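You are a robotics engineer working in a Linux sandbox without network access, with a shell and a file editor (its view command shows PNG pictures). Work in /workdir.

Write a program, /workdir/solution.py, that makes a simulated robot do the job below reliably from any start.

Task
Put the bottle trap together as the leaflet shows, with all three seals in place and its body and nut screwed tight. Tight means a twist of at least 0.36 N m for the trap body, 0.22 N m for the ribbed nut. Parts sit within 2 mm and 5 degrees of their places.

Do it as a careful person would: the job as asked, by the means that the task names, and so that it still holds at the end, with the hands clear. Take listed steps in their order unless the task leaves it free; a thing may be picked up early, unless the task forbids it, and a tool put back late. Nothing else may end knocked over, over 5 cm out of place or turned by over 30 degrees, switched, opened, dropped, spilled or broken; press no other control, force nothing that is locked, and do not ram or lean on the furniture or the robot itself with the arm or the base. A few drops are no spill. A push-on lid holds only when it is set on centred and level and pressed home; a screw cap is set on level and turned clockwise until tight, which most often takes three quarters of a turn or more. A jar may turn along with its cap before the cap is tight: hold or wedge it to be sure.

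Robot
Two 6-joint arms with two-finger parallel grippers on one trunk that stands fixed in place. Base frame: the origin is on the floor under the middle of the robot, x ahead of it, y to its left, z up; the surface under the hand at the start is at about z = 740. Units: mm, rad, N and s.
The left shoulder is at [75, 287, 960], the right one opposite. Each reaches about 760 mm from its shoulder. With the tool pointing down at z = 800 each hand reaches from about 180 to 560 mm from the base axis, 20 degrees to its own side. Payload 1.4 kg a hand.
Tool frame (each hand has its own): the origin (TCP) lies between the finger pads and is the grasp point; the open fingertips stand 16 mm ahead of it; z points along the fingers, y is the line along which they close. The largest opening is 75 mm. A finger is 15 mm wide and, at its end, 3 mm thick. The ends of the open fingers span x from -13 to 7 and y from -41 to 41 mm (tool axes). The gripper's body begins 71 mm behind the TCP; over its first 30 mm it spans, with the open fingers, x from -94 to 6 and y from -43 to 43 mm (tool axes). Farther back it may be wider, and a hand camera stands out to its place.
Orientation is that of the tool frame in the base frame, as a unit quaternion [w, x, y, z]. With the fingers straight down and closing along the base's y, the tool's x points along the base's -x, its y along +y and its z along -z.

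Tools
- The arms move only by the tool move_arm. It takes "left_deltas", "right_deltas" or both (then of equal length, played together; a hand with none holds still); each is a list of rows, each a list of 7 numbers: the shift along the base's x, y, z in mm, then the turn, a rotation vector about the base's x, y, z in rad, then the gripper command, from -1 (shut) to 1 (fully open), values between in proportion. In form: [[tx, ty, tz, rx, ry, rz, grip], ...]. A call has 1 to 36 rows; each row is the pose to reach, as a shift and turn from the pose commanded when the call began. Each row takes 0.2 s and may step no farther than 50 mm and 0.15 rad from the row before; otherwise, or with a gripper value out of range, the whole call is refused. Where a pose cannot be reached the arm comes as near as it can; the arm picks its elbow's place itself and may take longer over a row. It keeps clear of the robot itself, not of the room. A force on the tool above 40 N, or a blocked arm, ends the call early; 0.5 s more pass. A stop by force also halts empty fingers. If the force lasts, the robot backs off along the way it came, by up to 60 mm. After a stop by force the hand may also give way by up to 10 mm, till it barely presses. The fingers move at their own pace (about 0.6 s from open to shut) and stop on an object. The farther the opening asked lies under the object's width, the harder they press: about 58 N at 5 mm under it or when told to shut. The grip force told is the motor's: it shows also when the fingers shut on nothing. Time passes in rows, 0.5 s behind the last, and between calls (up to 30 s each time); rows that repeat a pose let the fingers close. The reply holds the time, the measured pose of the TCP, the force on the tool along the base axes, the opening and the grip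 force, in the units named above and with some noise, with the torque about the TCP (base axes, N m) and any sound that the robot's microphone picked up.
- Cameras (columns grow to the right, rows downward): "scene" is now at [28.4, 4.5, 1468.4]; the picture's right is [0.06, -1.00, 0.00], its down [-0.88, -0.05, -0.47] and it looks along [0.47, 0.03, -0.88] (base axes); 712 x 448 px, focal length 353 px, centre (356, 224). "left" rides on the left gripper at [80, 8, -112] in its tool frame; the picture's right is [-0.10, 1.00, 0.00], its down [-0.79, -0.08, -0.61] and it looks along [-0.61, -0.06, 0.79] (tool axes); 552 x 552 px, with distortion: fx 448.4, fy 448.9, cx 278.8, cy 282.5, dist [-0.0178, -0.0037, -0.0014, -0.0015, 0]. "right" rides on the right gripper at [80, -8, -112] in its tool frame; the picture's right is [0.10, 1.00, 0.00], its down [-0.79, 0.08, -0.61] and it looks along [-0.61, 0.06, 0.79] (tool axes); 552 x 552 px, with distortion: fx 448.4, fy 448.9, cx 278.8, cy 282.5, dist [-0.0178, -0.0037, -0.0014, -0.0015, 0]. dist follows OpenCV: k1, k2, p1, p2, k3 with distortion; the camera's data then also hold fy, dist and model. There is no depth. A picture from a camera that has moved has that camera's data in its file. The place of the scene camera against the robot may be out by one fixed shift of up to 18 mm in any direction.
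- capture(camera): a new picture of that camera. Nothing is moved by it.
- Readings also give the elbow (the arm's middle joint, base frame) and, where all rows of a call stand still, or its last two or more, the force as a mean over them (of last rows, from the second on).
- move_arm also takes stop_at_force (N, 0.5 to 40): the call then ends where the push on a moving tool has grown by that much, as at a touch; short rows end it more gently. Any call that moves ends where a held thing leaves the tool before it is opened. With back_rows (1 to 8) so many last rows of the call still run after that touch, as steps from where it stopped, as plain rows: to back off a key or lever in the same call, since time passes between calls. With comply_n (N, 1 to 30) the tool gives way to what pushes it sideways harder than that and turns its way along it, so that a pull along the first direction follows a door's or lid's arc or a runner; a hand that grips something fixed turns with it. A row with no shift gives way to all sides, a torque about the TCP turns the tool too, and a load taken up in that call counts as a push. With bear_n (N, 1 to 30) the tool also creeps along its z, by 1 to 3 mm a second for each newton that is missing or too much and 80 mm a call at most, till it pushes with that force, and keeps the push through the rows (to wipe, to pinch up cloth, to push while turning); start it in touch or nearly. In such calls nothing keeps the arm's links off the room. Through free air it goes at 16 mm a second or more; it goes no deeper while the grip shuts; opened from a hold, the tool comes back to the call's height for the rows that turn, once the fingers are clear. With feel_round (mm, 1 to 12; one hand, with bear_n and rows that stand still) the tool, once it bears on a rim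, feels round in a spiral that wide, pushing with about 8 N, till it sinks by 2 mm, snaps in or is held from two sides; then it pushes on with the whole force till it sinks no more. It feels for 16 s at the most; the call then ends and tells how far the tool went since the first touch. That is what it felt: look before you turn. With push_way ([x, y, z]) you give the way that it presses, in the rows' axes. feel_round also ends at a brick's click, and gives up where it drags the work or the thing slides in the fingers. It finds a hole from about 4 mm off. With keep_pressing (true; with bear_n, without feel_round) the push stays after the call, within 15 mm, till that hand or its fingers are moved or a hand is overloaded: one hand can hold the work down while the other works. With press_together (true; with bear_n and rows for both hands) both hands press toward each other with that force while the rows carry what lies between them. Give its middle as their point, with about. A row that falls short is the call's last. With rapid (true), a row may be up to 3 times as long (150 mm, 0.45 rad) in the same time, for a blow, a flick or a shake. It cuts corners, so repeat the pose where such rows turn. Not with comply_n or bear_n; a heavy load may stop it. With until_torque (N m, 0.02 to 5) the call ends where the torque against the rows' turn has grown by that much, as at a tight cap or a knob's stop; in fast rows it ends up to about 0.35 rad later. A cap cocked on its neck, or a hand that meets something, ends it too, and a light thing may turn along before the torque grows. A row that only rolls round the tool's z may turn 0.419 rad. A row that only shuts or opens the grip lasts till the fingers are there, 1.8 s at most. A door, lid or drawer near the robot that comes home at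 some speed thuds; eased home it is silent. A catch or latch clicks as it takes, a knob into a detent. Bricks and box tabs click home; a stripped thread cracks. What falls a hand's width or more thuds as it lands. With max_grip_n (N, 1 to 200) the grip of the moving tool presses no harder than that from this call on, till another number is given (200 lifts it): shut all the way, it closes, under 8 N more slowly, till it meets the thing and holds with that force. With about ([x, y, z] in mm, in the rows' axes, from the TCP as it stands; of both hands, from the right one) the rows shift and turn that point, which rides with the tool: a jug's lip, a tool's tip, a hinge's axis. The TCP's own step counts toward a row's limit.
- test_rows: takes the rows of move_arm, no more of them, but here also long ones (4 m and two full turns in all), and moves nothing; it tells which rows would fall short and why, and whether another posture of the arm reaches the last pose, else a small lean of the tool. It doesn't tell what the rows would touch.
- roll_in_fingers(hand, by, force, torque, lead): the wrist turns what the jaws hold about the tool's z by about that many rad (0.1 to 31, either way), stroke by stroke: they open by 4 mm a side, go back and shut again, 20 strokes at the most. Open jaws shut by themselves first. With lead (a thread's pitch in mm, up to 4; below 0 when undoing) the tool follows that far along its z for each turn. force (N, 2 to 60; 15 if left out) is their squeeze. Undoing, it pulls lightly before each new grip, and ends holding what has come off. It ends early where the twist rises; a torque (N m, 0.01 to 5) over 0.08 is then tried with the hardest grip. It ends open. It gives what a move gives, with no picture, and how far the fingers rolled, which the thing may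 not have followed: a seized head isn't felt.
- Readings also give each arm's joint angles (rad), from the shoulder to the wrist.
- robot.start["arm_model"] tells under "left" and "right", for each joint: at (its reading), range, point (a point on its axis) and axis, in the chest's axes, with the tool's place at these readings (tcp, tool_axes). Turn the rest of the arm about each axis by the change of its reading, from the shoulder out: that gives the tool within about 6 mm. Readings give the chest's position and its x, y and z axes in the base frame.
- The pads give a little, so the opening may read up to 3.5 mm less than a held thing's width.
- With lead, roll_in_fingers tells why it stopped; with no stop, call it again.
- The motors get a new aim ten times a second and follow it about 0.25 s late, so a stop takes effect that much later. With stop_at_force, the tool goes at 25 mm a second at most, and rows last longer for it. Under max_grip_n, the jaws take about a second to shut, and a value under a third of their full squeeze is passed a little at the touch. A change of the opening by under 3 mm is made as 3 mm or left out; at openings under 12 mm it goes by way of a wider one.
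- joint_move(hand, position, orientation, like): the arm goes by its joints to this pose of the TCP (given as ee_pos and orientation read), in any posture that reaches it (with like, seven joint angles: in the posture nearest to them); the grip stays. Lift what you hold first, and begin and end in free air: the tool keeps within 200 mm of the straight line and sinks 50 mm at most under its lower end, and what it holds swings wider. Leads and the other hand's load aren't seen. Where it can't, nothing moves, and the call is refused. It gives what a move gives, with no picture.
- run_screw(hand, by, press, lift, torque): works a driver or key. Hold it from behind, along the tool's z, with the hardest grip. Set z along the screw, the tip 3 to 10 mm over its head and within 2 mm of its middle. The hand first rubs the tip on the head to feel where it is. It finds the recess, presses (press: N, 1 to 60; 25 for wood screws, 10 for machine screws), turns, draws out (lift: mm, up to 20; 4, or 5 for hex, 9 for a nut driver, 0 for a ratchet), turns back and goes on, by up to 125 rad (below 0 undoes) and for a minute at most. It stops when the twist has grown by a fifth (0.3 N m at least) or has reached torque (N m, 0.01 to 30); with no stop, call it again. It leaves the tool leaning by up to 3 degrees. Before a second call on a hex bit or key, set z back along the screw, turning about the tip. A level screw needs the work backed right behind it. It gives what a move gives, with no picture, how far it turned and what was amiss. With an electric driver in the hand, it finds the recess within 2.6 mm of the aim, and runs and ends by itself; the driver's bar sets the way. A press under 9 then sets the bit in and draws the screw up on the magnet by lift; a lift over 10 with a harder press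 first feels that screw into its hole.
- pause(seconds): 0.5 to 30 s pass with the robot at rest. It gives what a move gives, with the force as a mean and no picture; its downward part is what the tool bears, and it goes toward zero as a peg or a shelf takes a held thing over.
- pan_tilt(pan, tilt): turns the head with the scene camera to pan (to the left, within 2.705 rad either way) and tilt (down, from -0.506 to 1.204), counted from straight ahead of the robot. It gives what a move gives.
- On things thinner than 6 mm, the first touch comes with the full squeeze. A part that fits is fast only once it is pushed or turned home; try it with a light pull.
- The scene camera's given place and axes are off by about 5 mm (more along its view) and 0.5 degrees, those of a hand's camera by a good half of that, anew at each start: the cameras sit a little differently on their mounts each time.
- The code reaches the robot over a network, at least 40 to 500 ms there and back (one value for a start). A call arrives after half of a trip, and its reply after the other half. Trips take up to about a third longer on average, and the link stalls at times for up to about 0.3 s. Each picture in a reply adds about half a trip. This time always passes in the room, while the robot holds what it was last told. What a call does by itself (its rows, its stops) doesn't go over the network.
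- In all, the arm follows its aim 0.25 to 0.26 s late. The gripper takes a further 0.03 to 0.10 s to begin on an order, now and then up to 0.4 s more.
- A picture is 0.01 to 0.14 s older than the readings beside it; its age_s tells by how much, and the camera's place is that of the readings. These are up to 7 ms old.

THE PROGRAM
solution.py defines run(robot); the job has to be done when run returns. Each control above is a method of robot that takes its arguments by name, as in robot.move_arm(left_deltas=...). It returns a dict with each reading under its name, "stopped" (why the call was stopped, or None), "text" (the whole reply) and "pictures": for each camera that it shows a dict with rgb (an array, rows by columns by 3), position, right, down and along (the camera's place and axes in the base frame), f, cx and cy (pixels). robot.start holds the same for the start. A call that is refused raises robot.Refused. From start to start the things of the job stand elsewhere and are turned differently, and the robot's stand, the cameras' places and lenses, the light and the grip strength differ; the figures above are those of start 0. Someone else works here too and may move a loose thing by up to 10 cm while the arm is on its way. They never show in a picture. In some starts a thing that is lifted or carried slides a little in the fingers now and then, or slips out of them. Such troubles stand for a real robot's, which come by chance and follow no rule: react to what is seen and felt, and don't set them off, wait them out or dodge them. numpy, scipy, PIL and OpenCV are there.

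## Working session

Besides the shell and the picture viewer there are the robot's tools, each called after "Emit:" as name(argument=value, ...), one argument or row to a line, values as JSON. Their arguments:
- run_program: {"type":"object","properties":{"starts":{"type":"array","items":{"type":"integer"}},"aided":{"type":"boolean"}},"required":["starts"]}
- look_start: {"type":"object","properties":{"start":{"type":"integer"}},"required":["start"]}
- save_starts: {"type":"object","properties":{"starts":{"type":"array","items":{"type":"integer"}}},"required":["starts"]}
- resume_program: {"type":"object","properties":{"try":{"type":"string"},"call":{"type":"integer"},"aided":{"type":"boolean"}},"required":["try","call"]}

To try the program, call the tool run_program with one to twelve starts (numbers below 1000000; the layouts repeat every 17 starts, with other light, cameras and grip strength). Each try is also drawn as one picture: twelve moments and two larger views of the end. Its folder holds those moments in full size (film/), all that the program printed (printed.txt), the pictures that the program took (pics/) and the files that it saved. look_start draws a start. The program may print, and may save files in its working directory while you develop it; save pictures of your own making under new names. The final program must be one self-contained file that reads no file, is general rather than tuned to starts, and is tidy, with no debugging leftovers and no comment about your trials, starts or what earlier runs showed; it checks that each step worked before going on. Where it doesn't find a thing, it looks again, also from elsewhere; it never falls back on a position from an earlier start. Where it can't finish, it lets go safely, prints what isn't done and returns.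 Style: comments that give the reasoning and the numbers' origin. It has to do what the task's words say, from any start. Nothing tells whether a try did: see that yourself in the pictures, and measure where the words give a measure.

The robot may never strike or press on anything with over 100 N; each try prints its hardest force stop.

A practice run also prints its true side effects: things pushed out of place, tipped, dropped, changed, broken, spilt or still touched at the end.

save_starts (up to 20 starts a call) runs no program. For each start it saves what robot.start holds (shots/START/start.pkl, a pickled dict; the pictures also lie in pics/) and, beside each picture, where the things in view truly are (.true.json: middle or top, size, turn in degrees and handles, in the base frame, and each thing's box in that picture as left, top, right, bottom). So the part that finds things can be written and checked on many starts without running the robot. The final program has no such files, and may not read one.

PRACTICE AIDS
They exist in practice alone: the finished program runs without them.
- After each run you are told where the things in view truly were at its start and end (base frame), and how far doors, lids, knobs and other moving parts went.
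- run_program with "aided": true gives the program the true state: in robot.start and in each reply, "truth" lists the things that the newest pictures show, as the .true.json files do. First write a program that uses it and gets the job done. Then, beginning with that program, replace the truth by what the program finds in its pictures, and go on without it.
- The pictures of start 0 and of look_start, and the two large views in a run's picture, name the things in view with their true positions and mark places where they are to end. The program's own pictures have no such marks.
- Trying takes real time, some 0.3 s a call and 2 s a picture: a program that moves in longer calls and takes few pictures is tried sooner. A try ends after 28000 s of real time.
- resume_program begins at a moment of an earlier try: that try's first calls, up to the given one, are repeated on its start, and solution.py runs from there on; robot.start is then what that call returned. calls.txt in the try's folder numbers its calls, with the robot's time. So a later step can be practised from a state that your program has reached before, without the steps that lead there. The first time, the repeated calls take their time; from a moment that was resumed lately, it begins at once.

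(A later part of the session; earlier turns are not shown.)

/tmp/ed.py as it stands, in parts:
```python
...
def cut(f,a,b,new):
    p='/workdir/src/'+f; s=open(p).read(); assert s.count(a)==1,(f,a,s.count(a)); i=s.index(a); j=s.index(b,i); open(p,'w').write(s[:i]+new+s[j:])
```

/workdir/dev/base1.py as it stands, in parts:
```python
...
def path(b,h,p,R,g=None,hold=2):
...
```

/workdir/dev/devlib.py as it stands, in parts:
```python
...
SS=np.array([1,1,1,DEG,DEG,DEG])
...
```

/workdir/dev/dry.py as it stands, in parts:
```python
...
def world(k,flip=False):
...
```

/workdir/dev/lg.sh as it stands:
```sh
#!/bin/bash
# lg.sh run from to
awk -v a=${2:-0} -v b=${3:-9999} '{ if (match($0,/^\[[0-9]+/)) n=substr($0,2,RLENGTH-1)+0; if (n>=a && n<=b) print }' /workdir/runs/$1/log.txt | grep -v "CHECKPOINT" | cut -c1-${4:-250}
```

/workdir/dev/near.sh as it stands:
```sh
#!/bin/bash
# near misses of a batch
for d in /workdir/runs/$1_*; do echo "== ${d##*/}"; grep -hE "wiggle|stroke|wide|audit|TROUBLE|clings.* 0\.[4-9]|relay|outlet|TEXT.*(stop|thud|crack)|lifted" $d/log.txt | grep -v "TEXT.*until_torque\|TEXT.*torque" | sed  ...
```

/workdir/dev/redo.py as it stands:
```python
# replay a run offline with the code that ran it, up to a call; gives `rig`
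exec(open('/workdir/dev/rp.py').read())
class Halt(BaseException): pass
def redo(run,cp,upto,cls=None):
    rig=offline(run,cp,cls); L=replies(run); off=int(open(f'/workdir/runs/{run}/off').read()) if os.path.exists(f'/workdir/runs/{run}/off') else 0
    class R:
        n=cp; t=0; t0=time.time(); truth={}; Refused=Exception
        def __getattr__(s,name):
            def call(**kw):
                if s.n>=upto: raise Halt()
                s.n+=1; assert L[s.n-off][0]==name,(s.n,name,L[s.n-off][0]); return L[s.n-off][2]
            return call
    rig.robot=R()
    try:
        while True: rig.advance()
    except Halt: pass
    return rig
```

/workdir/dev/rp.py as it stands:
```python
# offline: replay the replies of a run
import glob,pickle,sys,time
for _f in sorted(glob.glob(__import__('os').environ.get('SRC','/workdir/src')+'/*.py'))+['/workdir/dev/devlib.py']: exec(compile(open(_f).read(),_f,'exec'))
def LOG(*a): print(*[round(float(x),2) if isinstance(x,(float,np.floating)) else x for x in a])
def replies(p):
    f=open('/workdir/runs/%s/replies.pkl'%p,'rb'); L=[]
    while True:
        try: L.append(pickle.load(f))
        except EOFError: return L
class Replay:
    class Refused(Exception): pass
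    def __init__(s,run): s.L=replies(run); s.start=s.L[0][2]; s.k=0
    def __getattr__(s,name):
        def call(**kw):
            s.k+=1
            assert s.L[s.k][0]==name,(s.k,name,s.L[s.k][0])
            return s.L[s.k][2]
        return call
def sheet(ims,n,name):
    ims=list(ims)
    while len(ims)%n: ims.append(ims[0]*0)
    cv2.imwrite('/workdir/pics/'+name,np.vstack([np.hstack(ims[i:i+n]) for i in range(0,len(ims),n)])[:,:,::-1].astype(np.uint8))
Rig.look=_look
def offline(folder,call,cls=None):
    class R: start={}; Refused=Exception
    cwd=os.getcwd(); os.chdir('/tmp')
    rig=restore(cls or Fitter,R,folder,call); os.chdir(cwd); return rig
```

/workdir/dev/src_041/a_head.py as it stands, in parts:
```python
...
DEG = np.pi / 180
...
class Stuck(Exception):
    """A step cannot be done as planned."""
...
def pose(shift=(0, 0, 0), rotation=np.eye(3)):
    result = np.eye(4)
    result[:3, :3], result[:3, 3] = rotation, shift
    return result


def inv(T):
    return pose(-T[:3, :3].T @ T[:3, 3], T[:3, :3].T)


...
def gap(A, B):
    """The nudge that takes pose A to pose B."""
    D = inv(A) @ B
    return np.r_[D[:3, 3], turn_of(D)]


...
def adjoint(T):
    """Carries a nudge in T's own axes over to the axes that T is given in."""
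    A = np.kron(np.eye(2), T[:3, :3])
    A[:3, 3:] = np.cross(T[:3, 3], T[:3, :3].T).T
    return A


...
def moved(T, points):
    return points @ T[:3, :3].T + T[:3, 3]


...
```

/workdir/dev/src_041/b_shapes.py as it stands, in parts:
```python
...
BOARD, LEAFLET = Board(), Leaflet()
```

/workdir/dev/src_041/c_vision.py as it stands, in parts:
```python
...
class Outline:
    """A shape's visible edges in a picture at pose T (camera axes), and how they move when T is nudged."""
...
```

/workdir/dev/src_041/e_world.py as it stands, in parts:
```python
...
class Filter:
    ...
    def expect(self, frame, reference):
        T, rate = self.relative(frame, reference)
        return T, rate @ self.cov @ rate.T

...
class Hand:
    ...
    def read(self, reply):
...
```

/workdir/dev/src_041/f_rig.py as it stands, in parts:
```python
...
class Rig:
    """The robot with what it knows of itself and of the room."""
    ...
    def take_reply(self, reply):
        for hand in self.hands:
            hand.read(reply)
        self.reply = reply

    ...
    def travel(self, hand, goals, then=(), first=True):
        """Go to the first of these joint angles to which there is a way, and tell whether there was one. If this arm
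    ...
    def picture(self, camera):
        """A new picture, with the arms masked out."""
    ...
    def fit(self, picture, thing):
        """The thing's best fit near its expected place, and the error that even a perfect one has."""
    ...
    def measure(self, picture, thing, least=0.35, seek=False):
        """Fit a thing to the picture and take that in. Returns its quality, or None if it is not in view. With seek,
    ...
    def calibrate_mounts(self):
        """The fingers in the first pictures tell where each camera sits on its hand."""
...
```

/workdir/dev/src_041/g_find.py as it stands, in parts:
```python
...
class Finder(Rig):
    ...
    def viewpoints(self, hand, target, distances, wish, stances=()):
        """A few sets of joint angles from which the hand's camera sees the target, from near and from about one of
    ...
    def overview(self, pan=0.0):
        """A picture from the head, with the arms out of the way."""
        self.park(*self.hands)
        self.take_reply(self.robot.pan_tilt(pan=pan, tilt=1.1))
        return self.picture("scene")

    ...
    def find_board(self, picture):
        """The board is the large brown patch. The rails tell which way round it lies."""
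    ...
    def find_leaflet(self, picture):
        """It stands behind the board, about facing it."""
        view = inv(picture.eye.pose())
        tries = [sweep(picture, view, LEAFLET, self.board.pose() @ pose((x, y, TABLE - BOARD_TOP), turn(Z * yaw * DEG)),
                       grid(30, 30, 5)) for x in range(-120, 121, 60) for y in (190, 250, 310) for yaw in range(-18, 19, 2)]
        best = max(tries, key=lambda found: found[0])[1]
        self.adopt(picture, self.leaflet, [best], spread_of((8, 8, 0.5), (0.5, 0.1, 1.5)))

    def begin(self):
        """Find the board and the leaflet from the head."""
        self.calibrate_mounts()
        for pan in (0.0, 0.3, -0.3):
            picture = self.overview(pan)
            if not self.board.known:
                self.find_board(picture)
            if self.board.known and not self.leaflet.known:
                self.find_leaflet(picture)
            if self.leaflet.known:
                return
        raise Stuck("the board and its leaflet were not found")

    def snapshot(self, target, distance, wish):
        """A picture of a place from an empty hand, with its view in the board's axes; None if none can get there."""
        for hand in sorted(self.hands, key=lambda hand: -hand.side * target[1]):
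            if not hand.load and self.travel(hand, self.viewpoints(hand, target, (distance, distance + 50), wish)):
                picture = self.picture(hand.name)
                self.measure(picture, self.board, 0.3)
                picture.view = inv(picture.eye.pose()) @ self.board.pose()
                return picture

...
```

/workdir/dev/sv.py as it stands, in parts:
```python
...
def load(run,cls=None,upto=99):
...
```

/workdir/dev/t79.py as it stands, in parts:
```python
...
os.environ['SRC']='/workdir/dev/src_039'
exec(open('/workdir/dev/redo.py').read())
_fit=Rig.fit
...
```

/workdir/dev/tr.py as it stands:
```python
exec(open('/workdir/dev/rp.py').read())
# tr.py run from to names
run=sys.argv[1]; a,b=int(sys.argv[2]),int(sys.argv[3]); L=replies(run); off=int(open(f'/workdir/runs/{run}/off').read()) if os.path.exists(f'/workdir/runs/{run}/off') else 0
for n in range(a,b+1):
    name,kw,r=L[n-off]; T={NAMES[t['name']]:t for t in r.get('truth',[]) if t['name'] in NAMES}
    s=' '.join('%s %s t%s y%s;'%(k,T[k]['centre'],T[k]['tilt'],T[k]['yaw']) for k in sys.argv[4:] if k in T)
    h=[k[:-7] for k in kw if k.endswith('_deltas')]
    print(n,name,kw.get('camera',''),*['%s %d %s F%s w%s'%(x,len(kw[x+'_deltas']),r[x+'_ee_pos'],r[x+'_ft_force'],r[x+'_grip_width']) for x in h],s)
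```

View /workdir/runs/041_start105/film.png

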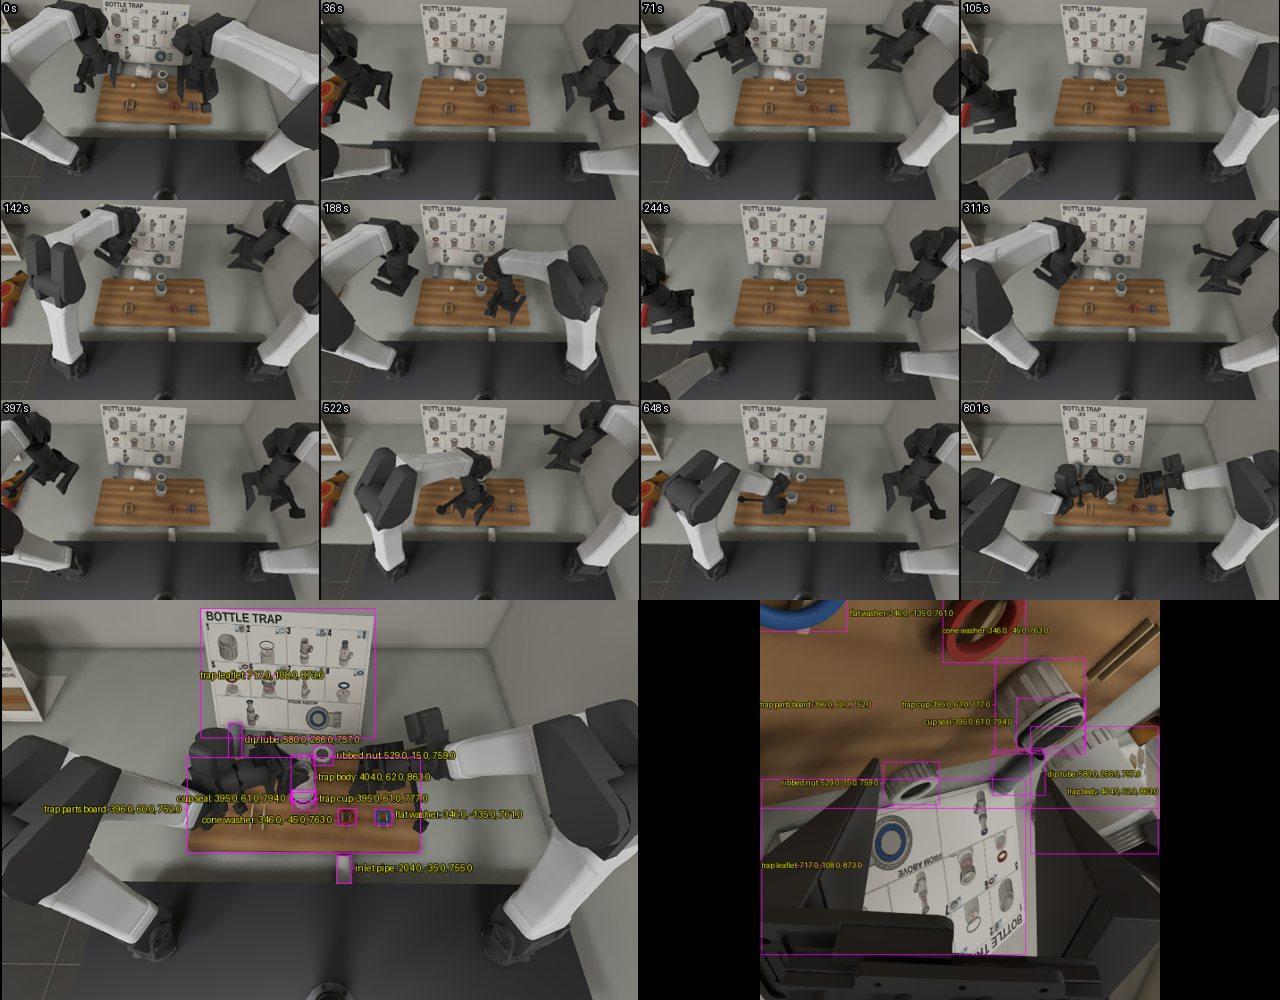

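```bash
cd /workdir; grep "snapshot" runs/041_start105/log.txt | head -14 | cut -c1-100; cat > dev/t80.py <<'E'
import os
os.environ['SRC']='/workdir/dev/src_041'
exec(open('/workdir/dev/redo.py').read())
ims=[]
_m=Rig.measure
def m(s,p,t,*a,**k):
    r=_m(s,p,t,*a,**k)
    if t is s.board:
        im=np.clip(p.rgb*(150/np.percentile(p.rgb,90)),0,255).astype(np.uint8).copy()
        for u,v in Outline(p,BOARD,inv(p.eye.pose())@t.pose()).pixels: cv2.circle(im,(int(u),int(v)),1,(0,255,0),-1)
        cv2.putText(im,'%d %s'%(s.robot.n,r and round(r,2)),(5,20),0,.7,(255,255,0),2); ims.append(im); print(s.robot.n,p.camera,r,s.board.pose()[:3,3])
    return r
Rig.measure=m
Rig.log=lambda *a:None
rig=redo('041_start105',3,26)
sheet([cv2.resize(i,(480,480),interpolation=cv2.INTER_AREA) for i in ims[:8]],4,'a.png')
E
ls runs/041_start105/cp* | head -3; python dev/t80.py
```

```text
[5 6/7] snapshot [-274.  -117.9   15. ] 370 203 left
[7 16/34] snapshot [-50.8 137.7  27.1] 260 142 left
[10 27/56] snapshot [ 46.1 130.8   7.7] 260 131 right
[13 39/85] snapshot [-30.9  22.2  48.7] 260 124 left
[15 46/105] snapshot [  45.8 -117.7   15. ] 370 114 left
[18 58/130] snapshot [  94.7 -185.6    7.5] 260 80 right
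[20 65/144] snapshot [285.1 123.   15. ] 370 71 right
[22 70/151] snapshot [-274.7  122.4   15. ] 370 47 left
[24 77/160] snapshot [ 285.9 -156.4   15. ] 370 29 right
[26 83/167] snapshot [-154.1 -117.7   15. ] 370 17 left
[28 88/173] snapshot [-208.5  185.9    4.7] 260 13 left
[30 91/176] snapshot [325.7 -36.6  15. ] 370 10 right
[32 95/180] snapshot [85.6  2.9 15. ] 370 5 right
[34 98/185] snapshot [125.1 203.   15. ] 370 3 right
runs/041_start105/cp003.pkl
runs/041_start105/cp072.pkl
runs/041_start105/cp136.pkl
5 left 0.7215292486279842 [396.2  46.5 750. ]
7 left None [396.2  46.5 750. ]
10 right 0.4654557689900388 [398.2  44.8 750. ]
13 left 0.6735323514464897 [397.   46.6 750. ]
15 left 0.710636587890484 [396.7  46.2 750. ]
18 right 0.0 [396.7  46.2 750. ]
20 right 0.0 [396.7  46.2 750. ]
22 left 0.8415637528649785 [395.8  46.3 750. ]
24 right 0.0 [395.8  46.3 750. ]
26 left 0.8158146965600861 [396.2  46.4 750. ]
```

View /workdir/pics/a.png

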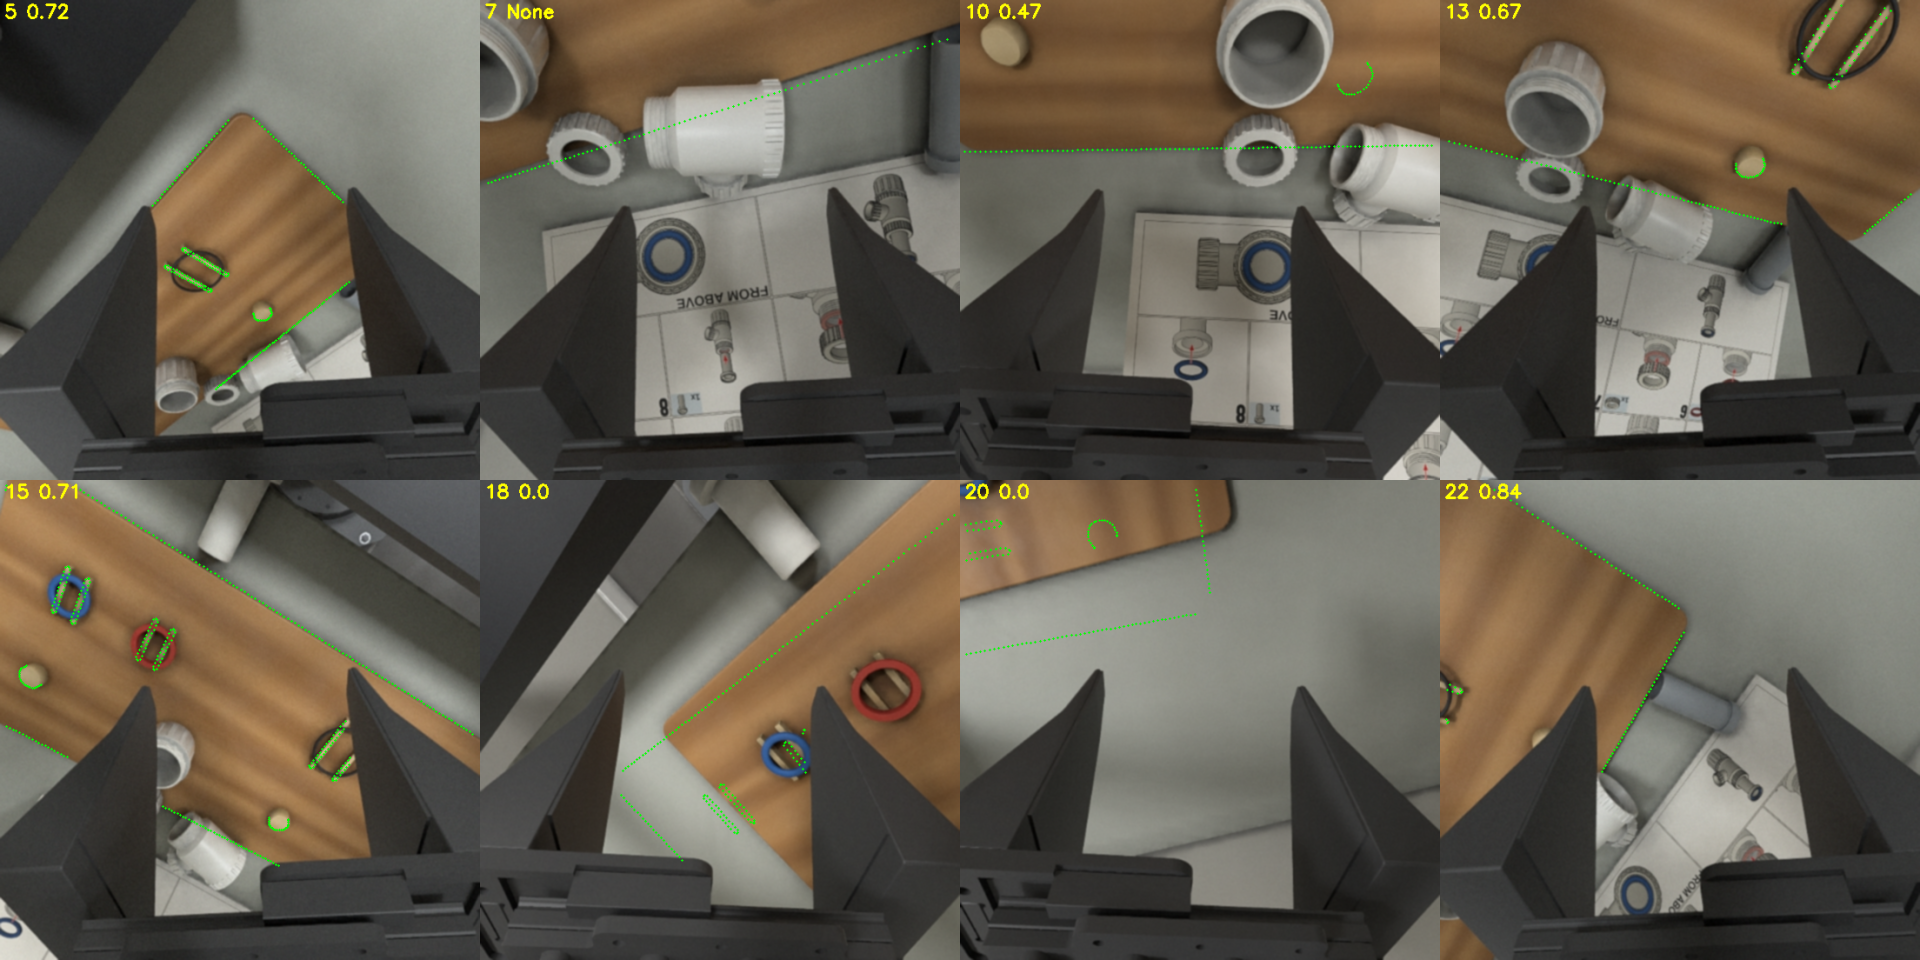

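```bash
cd /workdir; cat > dev/t81.py <<'E'
import os
os.environ['SRC']='/workdir/dev/src_041'
exec(open('/workdir/dev/redo.py').read())
_m=Rig.measure
def m(s,p,t,*a,**k):
    if t is s.board and p.camera=='right':
        h=s.hands[1]; prior,spread=s.world.expect(t,p.eye); f,_=s.fit(p,t)
        c=pose(moved(inv(prior),np.array([0,0,300.])))
        print(s.robot.n,'q %.2f count %d share %.2f surprise %.1f'%(f.quality,f.count,f.share,f.surprise),'shift at centre',gap(prior@c,f.pose@c)/SS,'sd',np.sqrt(np.diag(adjoint(inv(c))@spread@adjoint(inv(c)).T))/SS)
        if s.robot.n==10 and SKIP: return 0.
    r=_m(s,p,t,*a,**k)
    if t is s.board and p.camera=='right': print('   errors',s.hands[1].errors[:6]/DEG,s.hands[1].errors[18:]/DEG)
    return r
Rig.measure=m
Rig.log=lambda *a:None
for SKIP in (0,1):
    try: rig=redo('041_start105',3,21)
    except AssertionError as e: print(e)
E
python dev/t81.py
```

```text
10 q 0.47 count 125 share 0.20 surprise 6.9 shift at centre [ 46.5  21.5 -10.6   0.7  -4.9  -2.5] sd [20.4 17.3 22.2  2.9  3.   3.7]
   errors [ 1.1 -0.4 -0.2 -0.5 -4.1  0.5] [ 0. -0. -0. -0.  0.  0.]
18 q 0.40 count 181 share 0.30 surprise 56.8 shift at centre [ 18.7 -13.2   1.2  -2.3  -0.6   3.5] sd [6.3 5.2 7.5 1.3 2.  0.7]
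   errors [ 1.1 -0.4 -0.2 -0.4 -4.2  0.6] [ 0. -0. -0. -0.  0.  0.]
20 q 0.01 count 129 share 0.21 surprise 0.7 shift at centre [-0.7  3.9 -0.8  0.7  0.7  0.6] sd [4.7 8.  7.2 1.5 1.5 0.9]
   errors [ 1.1 -0.4 -0.2 -0.4 -4.2  0.6] [ 0. -0. -0. -0.  0.  0.]
10 q 0.47 count 125 share 0.20 surprise 6.9 shift at centre [ 46.5  21.5 -10.6   0.7  -4.9  -2.5] sd [20.4 17.3 22.2  2.9  3.   3.7]Traceback (most recent call last):
  File "/workdir/dev/t81.py", line 17, in <module>
    try: rig=redo('041_start105',3,21)
             ~~~~^^^^^^^^^^^^^^^^^^^^^
  File "<string>", line 15, in redo
  File "/workdir/dev/src_041/i_job.py", line 545, in advance
    self.recover(lost)
    ~~~~~~~~~~~~^^^^^^
  File "/workdir/dev/src_041/i_job.py", line 532, in recover
    return self.find(new)
           ~~~~~~~~~^^^^^
  File "/workdir/dev/src_041/g_find.py", line 262, in find
    self.survey(parts, whole, Z - 0.3 * X, near is not None)
    ~~~~~~~~~~~^^^^^^^^^^^^^^^^^^^^^^^^^^^^^^^^^^^^^^^^^^^^^
  File "/workdir/dev/src_041/g_find.py", line 231, in survey
    picture = self.snapshot(target, distance, way)
  File "/workdir/dev/src_041/g_find.py", line 151, in snapshot
    picture = self.picture(hand.name)
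  File "/workdir/dev/src_041/f_rig.py", line 209, in picture
    data = self.robot.capture(camera=camera)["pictures"][camera]
           ~~~~~~~~~~~~~~~~~~~~~~~~~~~~~~~~~~~~~~~~~~~~~^^^^^^^^
KeyError: 'right'
```

```bash
cd /workdir; cat > dev/t82.py <<'E'
exec(open('/workdir/dev/rp.py').read())
Rig.log=lambda *a:None
def light(run,most=10):
    f=open('/workdir/runs/%s/replies.pkl'%run,'rb'); L=[]
    for k in range(60): L.append(pickle.load(f))
    cp=sorted(glob.glob(f'/workdir/runs/{run}/cp*.pkl'))[0]; n0=int(cp[-7:-4])
    if n0>6: return
    rig=offline(run,n0); out={'left':[],'right':[]}
    class R:
        def capture(s,camera): return s.r
    rig.robot=R()
    for n in range(n0+1,60):
        name,kw,r=L[n]
        if name!='capture': rig.take_reply(r); continue
        cam=kw['camera']
        if cam=='scene' or len(out[cam])>=4: continue
        rig.robot.r=r; p=rig.picture(cam); t=rig.board
        prior,spread=rig.world.expect(t,p.eye); fit,_=rig.fit(p,t)
        c=pose(moved(inv(prior),np.array([0,-60,300.])))
        sd=np.sqrt(np.diag(adjoint(inv(c))@spread@adjoint(inv(c)).T))
        out[cam].append('q%2.0f s%2.0f d%2.0f/%2.0f z%2.0f'%(100*fit.quality,100*fit.share,np.linalg.norm(gap(prior@c,fit.pose@c)[:2]),np.linalg.norm(sd[:2]),fit.surprise))
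        rig.measure(p,t,0.3)
    print(run[-6:].lstrip('_start'),*[' | '.join(v[:3]) for v in out.values()],sep='  ||  ',flush=True)
for run in sys.argv[1:]: light(os.path.basename(run))
E
python dev/t82.py runs/038_* runs/039_* > /tmp/a.txt & python dev/t82.py runs/041_* runs/033_* > /tmp/b.txt; wait; cat /tmp/a.txt /tmp/b.txt
```

```text
53  ||  q89 s32 d16/26 z 9 | q87 s31 d12/ 5 z11 | q69 s37 d 4/ 5 z 5  ||  q64 s25 d 7/27 z 1 | q61 s31 d 3/ 5 z 3 | q71 s23 d 2/ 3 z 3
55  ||  q81 s39 d14/27 z 1 | q69 s14 d 2/ 5 z 1 | q71 s49 d 5/ 7 z 2  ||  q73 s58 d13/26 z 1 | q69 s31 d 1/ 5 z 0 | q79 s23 d 4/ 5 z 3
60  ||  q73 s37 d16/25 z 2 | q61 s14 d 1/ 7 z 1 | q63 s35 d 7/10 z 1  ||  q77 s54 d12/26 z 4 | q85 s13 d 3/ 8 z 0 | q66 s 9 d 7/ 9 z 3
63  ||  q82 s41 d14/26 z 3 | q67 s18 d 7/11 z 2 | q67 s19 d 2/ 3 z 3  ||  q72 s67 d 5/26 z 1 | q57 s20 d 2/ 5 z 2 | q59 s39 d 5/ 4 z 9
64  ||  q76 s35 d 6/26 z 1 | q66 s26 d 4/ 7 z 4 | q59 s15 d 2/ 3 z 4  ||  q83 s17 d13/29 z 1 | q51 s44 d 2/ 5 z10 | q50 s44 d 0/ 1 z 0
67  ||  q77 s32 d10/25 z 2 | q78 s30 d 2/ 7 z 8 | q61 s14 d 3/ 6 z 2  ||  q71 s28 d17/27 z 4 | q64 s38 d 4/ 5 z 6 | q68 s24 d 3/ 3 z 3
71  ||  q82 s39 d 7/25 z 2 | q74 s 8 d 4/10 z 1 | q80 s29 d 7/ 7 z 3  ||  q87 s15 d 8/26 z12 | q79 s25 d 3/ 6 z 5 | q79 s32 d 5/ 4 z 4
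73  ||  q75 s38 d16/26 z 2 | q73 s 9 d 2/ 8 z 1 | q71 s18 d 5/ 8 z 1  ||  q71 s53 d17/26 z 4 | q58 s23 d 7/ 7 z 3 | q67 s13 d 1/ 4 z 1
68  ||  q82 s38 d 5/26 z 3 | q76 s13 d 5/ 9 z 4 | q81 s25 d 8/ 6 z 5  ||  q66 s16 d10/27 z 1 | q57 s21 d 3/ 4 z 2 | q59 s35 d 5/ 5 z 3
69  ||  q64 s37 d12/25 z 1 | q82 s24 d 5/ 8 z 5 | q63 s31 d 3/ 4 z 2  ||  q74 s13 d 3/28 z 3 | q63 s53 d 6/25 z 3 | q60 s26 d 2/ 5 z 1
74  ||  q80 s35 d10/26 z 3 | q81 s43 d 6/ 7 z 2 | q77 s27 d 1/ 3 z 1  ||  q78 s27 d 9/27 z 1 | q61 s44 d 5/ 4 z 5 | q71 s48 d 5/ 4 z 5
76  ||  q66 s14 d 5/25 z 2 | q67 s15 d 7/28 z 5 | q63 s12 d 2/ 3 z 2  ||  q65 s51 d15/25 z 2 | q65 s31 d 4/ 5 z 3 | q68 s14 d 2/ 5 z 2
79  ||  q83 s31 d19/27 z 2 | q75 s32 d 6/ 5 z 5 | q82 s33 d 2/ 5 z 3  ||  q69 s43 d 3/26 z 1 | q63 s20 d 3/ 5 z 2 | q48 s62 d 1/ 6 z 2
82  ||  q80 s39 d 4/26 z 2 | q80 s35 d 3/ 9 z 3 | q55 s40 d 2/ 5 z 1  ||  q62 s58 d16/26 z 3 | q77 s16 d 3/ 8 z 3 | q62 s33 d 4/ 4 z 7
83  ||  q64 s39 d12/25 z 6 | q70 s33 d 9/10 z10 | q67 s14 d 5/ 5 z 8  ||  q72 s25 d11/26 z 2 | q62 s16 d 2/ 6 z 4 | q68 s54 d 1/ 6 z 0
90  ||  q71 s38 d 7/25 z 1 | q64 s12 d 1/ 7 z 0 | q77 s 9 d 4/11 z 2  ||  q57 s30 d 7/27 z 4 | q65 s13 d 2/ 4 z 1 | q74 s50 d 3/ 6 z 3
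104  ||  q84 s33 d 9/26 z 5 | q65 s35 d11/ 8 z10 | q70 s21 d 4/ 4 z 3  ||  q78 s18 d10/26 z 2 | q69 s17 d 2/ 4 z 3 | q35 s54 d 5/ 5 z 8
105  ||  q72 s38 d17/25 z 4 | q51 s14 d 5/10 z 1 | q68 s29 d 9/ 8 z 3  ||  q47 s20 d54/28 z 7 | q39 s33 d27/ 9 z57 | q 1 s23 d 4/ 9 z 1
106  ||  q82 s37 d23/27 z 3 | q69 s14 d 2/ 5 z 1 | q71 s47 d 6/ 7 z 2  ||  q68 s42 d16/27 z 1 | q72 s37 d 1/ 4 z 1 | q68 s30 d 1/ 4 z 2
109  ||  q73 s36 d11/26 z 1 | q46 s13 d 3/ 8 z 1 | q51 s13 d 6/10 z 3  ||  q74 s58 d13/26 z 2 | q71 s13 d 0/ 7 z 0 | q74 s36 d 3/ 5 z 3
111  ||  q75 s38 d 5/25 z 1 | q62 s14 d 3/ 6 z 1 | q67 s35 d 6/10 z 1  ||  q71 s51 d21/26 z 3 | q78 s13 d 1/ 6 z 1 | q71 s29 d 7/ 9 z 3
112  ||  q82 s35 d18/25 z 2 | q74 s28 d 4/ 8 z 7 | q70 s41 d 1/ 4 z 8  ||  q69 s37 d 9/25 z 1 | q65 s20 d 2/ 6 z 2 | q63 s45 d 3/ 4 z 3
114  ||  q83 s41 d17/26 z 4 | q68 s18 d 9/10 z 2 | q68 s19 d 1/ 3 z 2  ||  q73 s65 d 7/26 z 1 | q58 s19 d 2/ 5 z 2 | q62 s37 d 6/ 4 z10
115  ||  q75 s37 d13/26 z 3 | q75 s55 d 8/ 8 z 4 | q71 s30 d 1/ 4 z 1  ||  q81 s41 d14/26 z 2 | q74 s29 d 4/ 6 z 2 | q52 s43 d 2/ 5 z 4
118  ||  q71 s24 d10/26 z 4 | q57 s12 d 3/ 7 z 2 | q73 s43 d 5/ 7 z 4  ||  q57 s36 d18/27 z 1 | q57 s19 d 4/ 5 z 3 | q78 s31 d 4/ 5 z 5
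50  ||  q70 s46 d18/25 z 1 | q74 s14 d 4/10 z 1 | q60 s13 d 1/ 7 z 0  ||  q66 s59 d18/25 z 6 | q60 s38 d11/ 8 z 8 | q52 s32 d 3/ 3 z 3
51  ||  q81 s37 d 8/26 z 2 | q81 s26 d 6/ 6 z 5 | q71 s56 d 5/ 5 z 5  ||  q66 s16 d 9/27 z 2 | q60 s34 d 4/ 6 z 2 | q69 s12 d 5/ 5 z 3
52  ||  q56 s41 d22/26 z 3 | q84 s22 d 4/ 7 z 3 | q73 s37 d 1/ 3 z 1  ||  q69 s14 d 2/28 z 3 | q64 s56 d 6/25 z 3 | q59 s24 d 7/ 6 z 7
54  ||  q77 s37 d 5/25 z 1 | q60 s17 d 3/10 z 1 | q59 s15 d 1/ 4 z 0  ||  q82 s40 d19/25 z 5 | q88 s12 d 2/ 8 z 1 | q78 s21 d 2/ 5 z 2
56  ||  q74 s39 d 6/25 z 1 | q69 s 9 d 5/ 8 z 1 | q65 s18 d 1/ 9 z 0  ||  q78 s59 d15/25 z 1 | q79 s17 d 4/ 8 z 5 | q56 s26 d 2/ 4 z 2
57  ||  q79 s36 d22/26 z 4 | q85 s29 d 8/ 7 z 3 | q71 s17 d 3/ 4 z 2  ||  q75 s27 d13/29 z 2 | q68 s10 d 3/ 4 z 3 | q77 s46 d 1/ 6 z 1
58  ||  q74 s38 d 3/25 z 1 | q53 s14 d 3/10 z 1 | q49 s13 d 0/ 8 z 1  ||  q74 s56 d 9/25 z 1 | q74 s39 d 5/ 8 z 2 | q69 s20 d 0/ 4 z 1
61  ||  q79 s33 d 6/26 z 1 | q66 s17 d 5/ 8 z 2 | q74 s49 d 3/ 4 z 6  ||  q70 s37 d15/25 z 2 | q67 s17 d 2/ 6 z 4 | q58 s44 d 1/ 4 z 1
```

```bash
cd /workdir; cat > /tmp/e4.py <<'E'
exec(open('/tmp/ed.py').read())
cut('g_find.py',"    def begin(self):","    def snapshot(",'''    def learn_arm(self, hand):
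        """While an arm's errors are unknown, its camera is some 25 mm off and a bare edge can be matched wrongly.
        So it first looks at all its half of the board, till two pictures fit as only true matches do."""
        target, good = self.board.pose()[:3, 3] + 170 * hand.side * Y, 0
        for lean in (-0.3 * X, 0.6 * hand.side * Y, -0.6 * hand.side * Y, 0.3 * X):
            if good < 2 and self.travel(hand, self.viewpoints(hand, target, (400, 450), Z + lean)):
                good += bool(self.measure(self.picture(hand.name), self.board, 0.55))
                self.log("learn", hand.name, good)

    def begin(self):
        """Find the board and the leaflet from the head, and the arms' errors from the board."""
        self.calibrate_mounts()
        for pan in (0.0, 0.3, -0.3):
            picture = self.overview(pan)
            if not self.board.known:
                self.find_board(picture)
            if self.board.known and not self.leaflet.known:
                self.find_leaflet(picture)
            if self.leaflet.known:
                break
        else:
            raise Stuck("the board and its leaflet were not found")
        for hand in self.hands:
            self.learn_arm(hand)

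''')
E
python /tmp/e4.py; dev/near.sh 041 60 9 | grep -v "start105" | cut -c1-420; awk '/plan body/{f=1} f' runs/041_start109/log.txt | grep -v "looks\|CHECK\|] end" | head -32 | cut -c1-140
```

```text
== 041_start104
93 lifted body 43 0.78 2.61 23.87|253 lifted nut 42 0.82 2.45 20.08|254 outlet 15 [-6.5 8. 36. ]|
72 TROUBLE Stuck('not found: cup, pipe') False|136 TROUBLE Stuck('not found: pipe') False|192 TROUBLE Stuck('not found: pipe') False|257 TROUBLE Stuck('the cup is not where it was') False|323 audit cone|379 TROUBLE Stuck('the cup is not where it was') False|
== 041_start106
120 lifted body 42 0.79 2.74 21.11|297 lifted nut 43 0.78 2.26 21.7|298 outlet 15 [-19.8 -16.2 29.4]|313 wide nut 0.16 0.52 [-8.1 2.9 -4. 0.7 -5.5 0.8]|322 wide nut 0.16 0.51 [ 6.2 6.1 1.4 -3.1 3. 16.4]|
== 041_start109
82 wiggle body 70.0 [ 0.8 -2.6 74.2]|94 wiggle body 70.0 [ 1.8 -3. 74. ]|114 wiggle body 70.0 [ 0.9 -6.5 73.9]|116 TROUBLE Stuck('the body does not go in') False|117 audit pipe|138 wiggle body 70.0 [ 1.2 -0.9 65.6]|156 lifted body 42 0.71 1.84 21.33|202 audit pipe|206 relay tube -3.16 0.15 left [454.6 167.6 767.9] [-0.1 1. |
== 041_start111
114 lifted body 42 0.61 9.96 11.06| TEXT 126 ['stopped in row 3 (right hand): the held thing le|126 TROUBLE Stuck('a part slipped out of the fingers') False|130 wide body 0.24 0.49 [-0.1 4.2 1.6 0.9 -0.2 -4.8]|290 lifted nut 42 0.84 2.57 23.93|291 outlet 4 [-14. -11.2 -1.9]|
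== 041_start112
129 lifted body 42 0.79 1.91 23.89|145 wide body 0.42 0.55 [-0.2 -0.8 0. -1.1 0.3 -6.2]|312 wide nut 0.49 0.56 [-7.1 6.2 -2.2 2.3 1.6 2.9]|313 wide nut 0.13 0.58 [ 8.5 -6.4 1.1 -1.6 -0.4 -7.1]|313 wiggle nut 54.0 [-0.6 -1.1 44.9]|331 lifted nut 42 0.79 4.0 20.28|332 outlet 15 [-5.6 -0.1 10.9]|
== 041_start114
115 lifted body 42 0.7 1.37 24.36|286 lifted nut 42 0.8 2.33 21.49|287 outlet 11 [-26.7 -17.6 29.4]|
== 041_start115
 TEXT 52 ['stopped in row 4 (left hand): the held thing left|52 TROUBLE Stuck('a part slipped out of the fingers') False|98 lifted body 43 0.69 2.74 22.42|208 TROUBLE Stuck('the nut is not where it was') False|251 lifted nut 42 0.73 2.46 25.0|252 outlet 13 [-8.6 -4.7 2. ]|
== 041_start118
121 lifted body 42 0.8 1.92 22.71|292 wide nut 0.6 0.64 [-0. -0.1 -0.2 -0.3 -0. -0.8]|323 lifted nut 42 0.78 2.67 20.93|324 outlet 15 [-16. -9.9 35.6]|339 wide nut 0.15 0.47 [ 6.2 9.4 -5.5 -6.9 2. -12.2]|348 wide nut 0.18 0.5 [ 4.6 -8.4 1. 0.4 2.8 -3.4]|
[60 112/183] plan body 1.0 left tilt 75.0
[62 117/187] close in body 0.69
[64 119/189] close in body 0.66
[66 123/191] clasp body 43.5 46.3
[68 125/194] held body 0.58 [-0.2 -0.  -0.2  0.4  0.3 -0.1]
[68 125/194] carry body 1.0
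[72 134/207] align body [ 1.3  3.1 87.3] [1.2 4. ] [ 0.  -1.3]
[78 143/222] second body 0.5 0.38 [  41.7 -239.    96.3]
[78 143/222] align body [-0.2  0.2 75.8] [-0.2  0.4] [-0.  -0.4]
[79 145/225] lower body 64.3 [ 2.8 -4.5 74.6] [-0.2  1.1  3.2]
[82 151/236] wiggle body 70.0 [ 0.8 -2.6 74.2]
[87 158/249] second body 1.63 0.38 [-210.3  -78.   146.6]
[87 158/249] align body [-1.1 -1.2 74. ] [-1.  -1.3] [-0.   0.1]
[90 160/254] align body [-0.5  0.  74.1] [-0.5 -0.1] [-0.   0.2]
[91 162/256] lower body 64.3 [ 1.3 -3.3 73.5] [-0.3  0.6  2.8]
[94 168/266] wiggle body 70.0 [ 1.8 -3.  74. ]
[99 175/280] second body 2.8 0.42 [  38.2 -220.2  145.5]
[99 175/280] align body [-1.1  2.  73.6] [-1.6  2.3] [ 0.7 -0.4]
[107 186/298] second body 1.68 0.37 [-211.4  -78.2  146.5]
[107 186/298] align body [ 1.4  0.6 75. ] [1.5 0.7] [-0.2 -0.2]
[110 188/302] align body [ 0.2  0.4 74.5] [0.4 0.3] [-0.2  0.2]
[111 190/304] lower body 64.3 [ 3.  -4.5 73.9] [-0.6  1.2  2.6]
[114 196/315] wiggle body 70.0 [ 0.9 -6.5 73.9]
[116 199/319] TROUBLE Stuck('the body does not go in') False
[116 199/319] TRUTH cup [357, -41, 777] t0 @116; seal [357, -42, 794] t0 @116; tube [208, -95, 755] t90 @116; cone [342, -145, 763] t0 @116;
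[117 201/321] audit pipe
[119 205/327] snapshot [-11.    8.6  15. ] 370 44 right
[122 213/336] snapshot [13.8 30.3 38.5] 260 21 right
[122 213/337] found pipe 0.68 [13.9 32.1 39.9] [-0. -0. 10.] [(0.35, 'pipe')]
[122 213/337] TRUTH cup [357, -41, 777] t0 @122; seal [357, -42, 794] t0 @122; tube [208, -95, 755] t90 @122; cone [342, -145, 763] t0 @122;
[122 213/337] carry body 1.0
[127 224/351] align body [ 1.6  3.2 86.9] [1.1 4. ] [ 0.7 -1.1]
```

```bash
cd /workdir; python dev/tr.py 041_start106 304 323 nut cup | sed -E 's/F\[[^]]*\]//g; s/ +/ /g' | cut -c1-150; python dev/tr.py 041_start109 3 80 pipe | sed -E 's/.*(pipe)/\1/' | uniq -c | grep pipe | cut -c1-70 | head -5; python dev/tr.py 041_start109 145 157 pipe | sed -E 's/.*(pipe)/\1/' | uniq -c | cut -c1-70
```

```text
304 capture right nut [299.0, -2.0, 971.0] t61 y-18.0; cup [363.0, -66.0, 922.0] t61 y-174.0;
305 move_arm right 5 [368.8, -74.1, 926.8] w75.0 nut [299.0, -2.0, 971.0] t61 y-18.0; cup [363.0, -66.0, 921.0] t61 y-174.0;
306 move_arm right 1 [369.0, -74.3, 926.1] w54.6 nut [299.0, -2.0, 971.0] t61 y-18.0; cup [364.0, -65.0, 921.0] t61 y-174.0;
307 move_arm left 21 [301.9, 9.1, 979.2] w52.4 nut [303.0, 2.0, 976.0] t59 y-144.0; cup [364.0, -63.0, 923.0] t59 y-176.0;
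308 move_arm left 20 [299.7, 0.2, 982.1] w52.4 nut [302.0, -4.0, 977.0] t57 y77.0; cup [363.0, -64.0, 922.0] t57 y-176.0;
309 move_arm left 2 [300.0, 0.3, 982.2] w52.4 nut [302.0, -4.0, 977.0] t57 y76.0; cup [363.0, -64.0, 922.0] t57 y-176.0;
310 move_arm left 2 [299.7, -1.4, 985.0] w52.4 nut [302.0, -6.0, 980.0] t56 y78.0; cup [363.0, -64.0, 923.0] t56 y-176.0;
311 move_arm left 1 [300.3, -2.8, 988.4] w66.5 nut [302.0, -6.0, 977.0] t56 y77.0; cup [363.0, -65.0, 921.0] t56 y-176.0;
312 capture right nut [302.0, -6.0, 977.0] t56 y77.0; cup [363.0, -65.0, 921.0] t56 y-176.0;
313 capture left nut [302.0, -6.0, 977.0] t56 y77.0; cup [363.0, -65.0, 921.0] t56 y-176.0;
314 move_arm left 33 [301.0, -1.8, 983.4] w66.5 nut [300.0, -7.0, 975.0] t57 y85.0; cup [362.0, -66.0, 920.0] t57 y-175.0;
315 move_arm left 1 [298.4, -1.2, 980.5] w52.4 nut [302.0, -8.0, 977.0] t56 y86.0; cup [363.0, -65.0, 920.0] t56 y-176.0;
316 move_arm left 21 [299.6, 0.2, 985.0] w52.4 nut [302.0, -6.0, 979.0] t55 y-3.0; cup [361.0, -64.0, 921.0] t55 y-177.0;
317 move_arm left 20 [300.1, -4.2, 985.2] w52.4 nut [302.0, -10.0, 980.0] t54 y-132.0; cup [361.0, -64.0, 921.0] t54 y-177.0;
318 move_arm left 2 [299.6, -4.2, 985.1] w52.4 nut [302.0, -9.0, 980.0] t54 y-133.0; cup [361.0, -64.0, 921.0] t54 y-176.0;
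319 move_arm left 2 [298.5, -5.7, 987.0] w52.4 nut [302.0, -10.0, 982.0] t53 y-132.0; cup [361.0, -64.0, 922.0] t53 y-177.0;
320 move_arm left 1 [299.6, -5.1, 988.2] w66.3 nut [302.0, -11.0, 979.0] t54 y-132.0; cup [361.0, -65.0, 920.0] t54 y-176.0;
321 capture right nut [302.0, -11.0, 979.0] t54 y-132.0; cup [361.0, -65.0, 920.0] t54 y-176.0;
322 capture left nut [302.0, -11.0, 979.0] t54 y-132.0; cup [361.0, -65.0, 920.0] t54 y-176.0;
323 move_arm left 33 [301.2, -7.4, 986.6] w66.3 nut [302.0, -11.0, 979.0] t54 y-132.0; cup [361.0, -65.0, 920.0] t54 y-176.0;
     58 pipe [444.0, 9.0, 791.0] t0 y50.0;
     12 pipe [416.0, -50.0, 791.0] t0 y51.0;
      1 pipe [415.0, -48.0, 792.0] t3 y51.0;
      5 pipe [414.0, -49.0, 792.0] t3 y51.0;
      1 pipe [417.0, -51.0, 791.0] t0 y51.0;
      6 pipe [434.0, -67.0, 791.0] t0 y48.0;
      7 pipe [432.0, -73.0, 791.0] t0 y68.0;
```

```bash
cd /workdir; dev/lg.sh 041_start111 96 150 130 | grep -v "TRUTH\|CHECK\|wind\|] end\|looks"; python dev/tr.py 041_start111 108 131 body cup | sed -E 's/F\[[^]]*\]//g; s/ +/ /g; s/\.0//g' | cut -c1-150
```

```text
[96 170/263] lower body 64.3 [-0.7 -0.5 64.8] [-1.4  0.2  1.8]
[101 174/270] seat body 0.55 [ 0.1  0.4 -0.3] [ 0.4 -0.1]
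[104 186/277] close in body 0.6
[106 188/280] close in body 0.57
[108 192/283] clasp body 44.0 53.3
[114 210/310] lifted body 42 0.61 9.96 11.06
[117 224/331] station 2.68 [417.4  74.6 896.5] [-0.4 -0.8  0.5] 1.6
[119 227/336] close in cup 0.55
[121 230/341] close in cup 0.74
[124 235/348] clasp cup 54.0 53.1
   TEXT 126 ['stopped in row 3 (right hand): the held thing left the tool; the commanded pose is now the measured one']
[126 246/363] TROUBLE Stuck('a part slipped out of the fingers') False
[130 249/369] wide body 0.24 0.49 [-0.1  4.2  1.6  0.9 -0.2 -4.8]
[132 257/376] clasp body 43.7 52.8
[141 281/406] clasp body 43.3 52.6
[150 307/453] clasp body 44.0 54.1
   TEXT 151 ['stopped in row 20 (right hand): the torque grew by the amount asked; the commanded pose is now the measured one']
108 move_arm right 1 [463.2, -94.6, 892] w44 body [469, -89, 843] t1 y78; cup [466, -102, 777] t1 y133;
109 move_arm right 22 [460.8, -91, 887.7] w44 body [472, -104, 842] t0 y-30; cup [460, -97, 777] t0 y26;
110 move_arm right 22 [468.1, -97.9, 892.1] w44 body [456, -108, 842] t0 y-157; cup [469, -103, 777] t0 y-78;
111 move_arm right 2 [468.3, -97.2, 893.5] w44 body [456, -108, 842] t0 y-157; cup [469, -103, 777] t0 y-78;
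112 move_arm right 5 [467.1, -98.3, 914.9] w43.7 body [455, -108, 852] t0 y-157; cup [468, -103, 787] t0 y-78;
113 move_arm left 16 [368.9, -67.7, 885.7] w59.6 body [455, -108, 852] t0 y-157; cup [468, -103, 787] t0 y-78;
114 capture left body [455, -108, 852] t0 y-157; cup [468, -103, 787] t0 y-78;
115 move_arm left 16 [254.5, 361.2, 988.8] w59.6 body [455, -108, 854] t0 y-157; cup [468, -103, 789] t0 y-78;
116 move_arm right 19 [404, -57.2, 966] w43.7 body [439, -51, 909] t34 y-28; cup [453, -19, 852] t34 y55;
117 move_arm right 18 [364.6, -4, 966.4] w43.7 body [397, 42, 930] t62 y121; cup [431, 83, 891] t62 y164;
118 move_arm left 12 [423.9, 114.2, 944.5] w75.1 body [397, 42, 930] t62 y121; cup [431, 83, 890] t62 y164;
119 capture left body [397, 42, 930] t62 y121; cup [431, 83, 890] t62 y164;
120 move_arm left 6 [431.7, 104.1, 916.7] w75.1 body [397, 42, 930] t62 y121; cup [431, 83, 890] t62 y164;
121 capture left body [397, 42, 930] t62 y121; cup [431, 83, 890] t62 y164;
122 move_arm left 5 [432, 89.7, 897.2] w75.1 body [396, 42, 930] t62 y121; cup [431, 83, 890] t62 y164;
123 move_arm left 4 [431.5, 90.9, 896.4] w75.1 body [396, 42, 929] t62 y121; cup [431, 83, 890] t62 y164;
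124 move_arm left 1 [430.5, 89.8, 895] w54 body [396, 42, 929] t62 y121; cup [431, 83, 890] t62 y164;
125 move_arm right 21 [363.8, -2.3, 965.8] w43.7 body [408, 27, 922] t62 y-27; cup [426, 81, 890] t62 y163;
126 move_arm right 20 [367.9, 0.3, 973.5] w0 body [412, 29, 917] t64 y-26; cup [430, 84, 887] t64 y163;
127 pause body [412, 29, 917] t64 y-26; cup [430, 84, 886] t64 y163;
128 move_arm right 1 [367.9, 0.4, 973.5] w64 body [412, 29, 917] t64 y-26; cup [430, 84, 886] t64 y163;
129 capture left body [412, 29, 917] t64 y-26; cup [430, 84, 886] t64 y163;
130 capture right body [412, 29, 917] t64 y-26; cup [430, 84, 886] t64 y163;
131 move_arm right 20 [367.7, 4.5, 954.4] w64 body [412, 29, 917] t64 y-26; cup [430, 84, 886] t64 y163;
```

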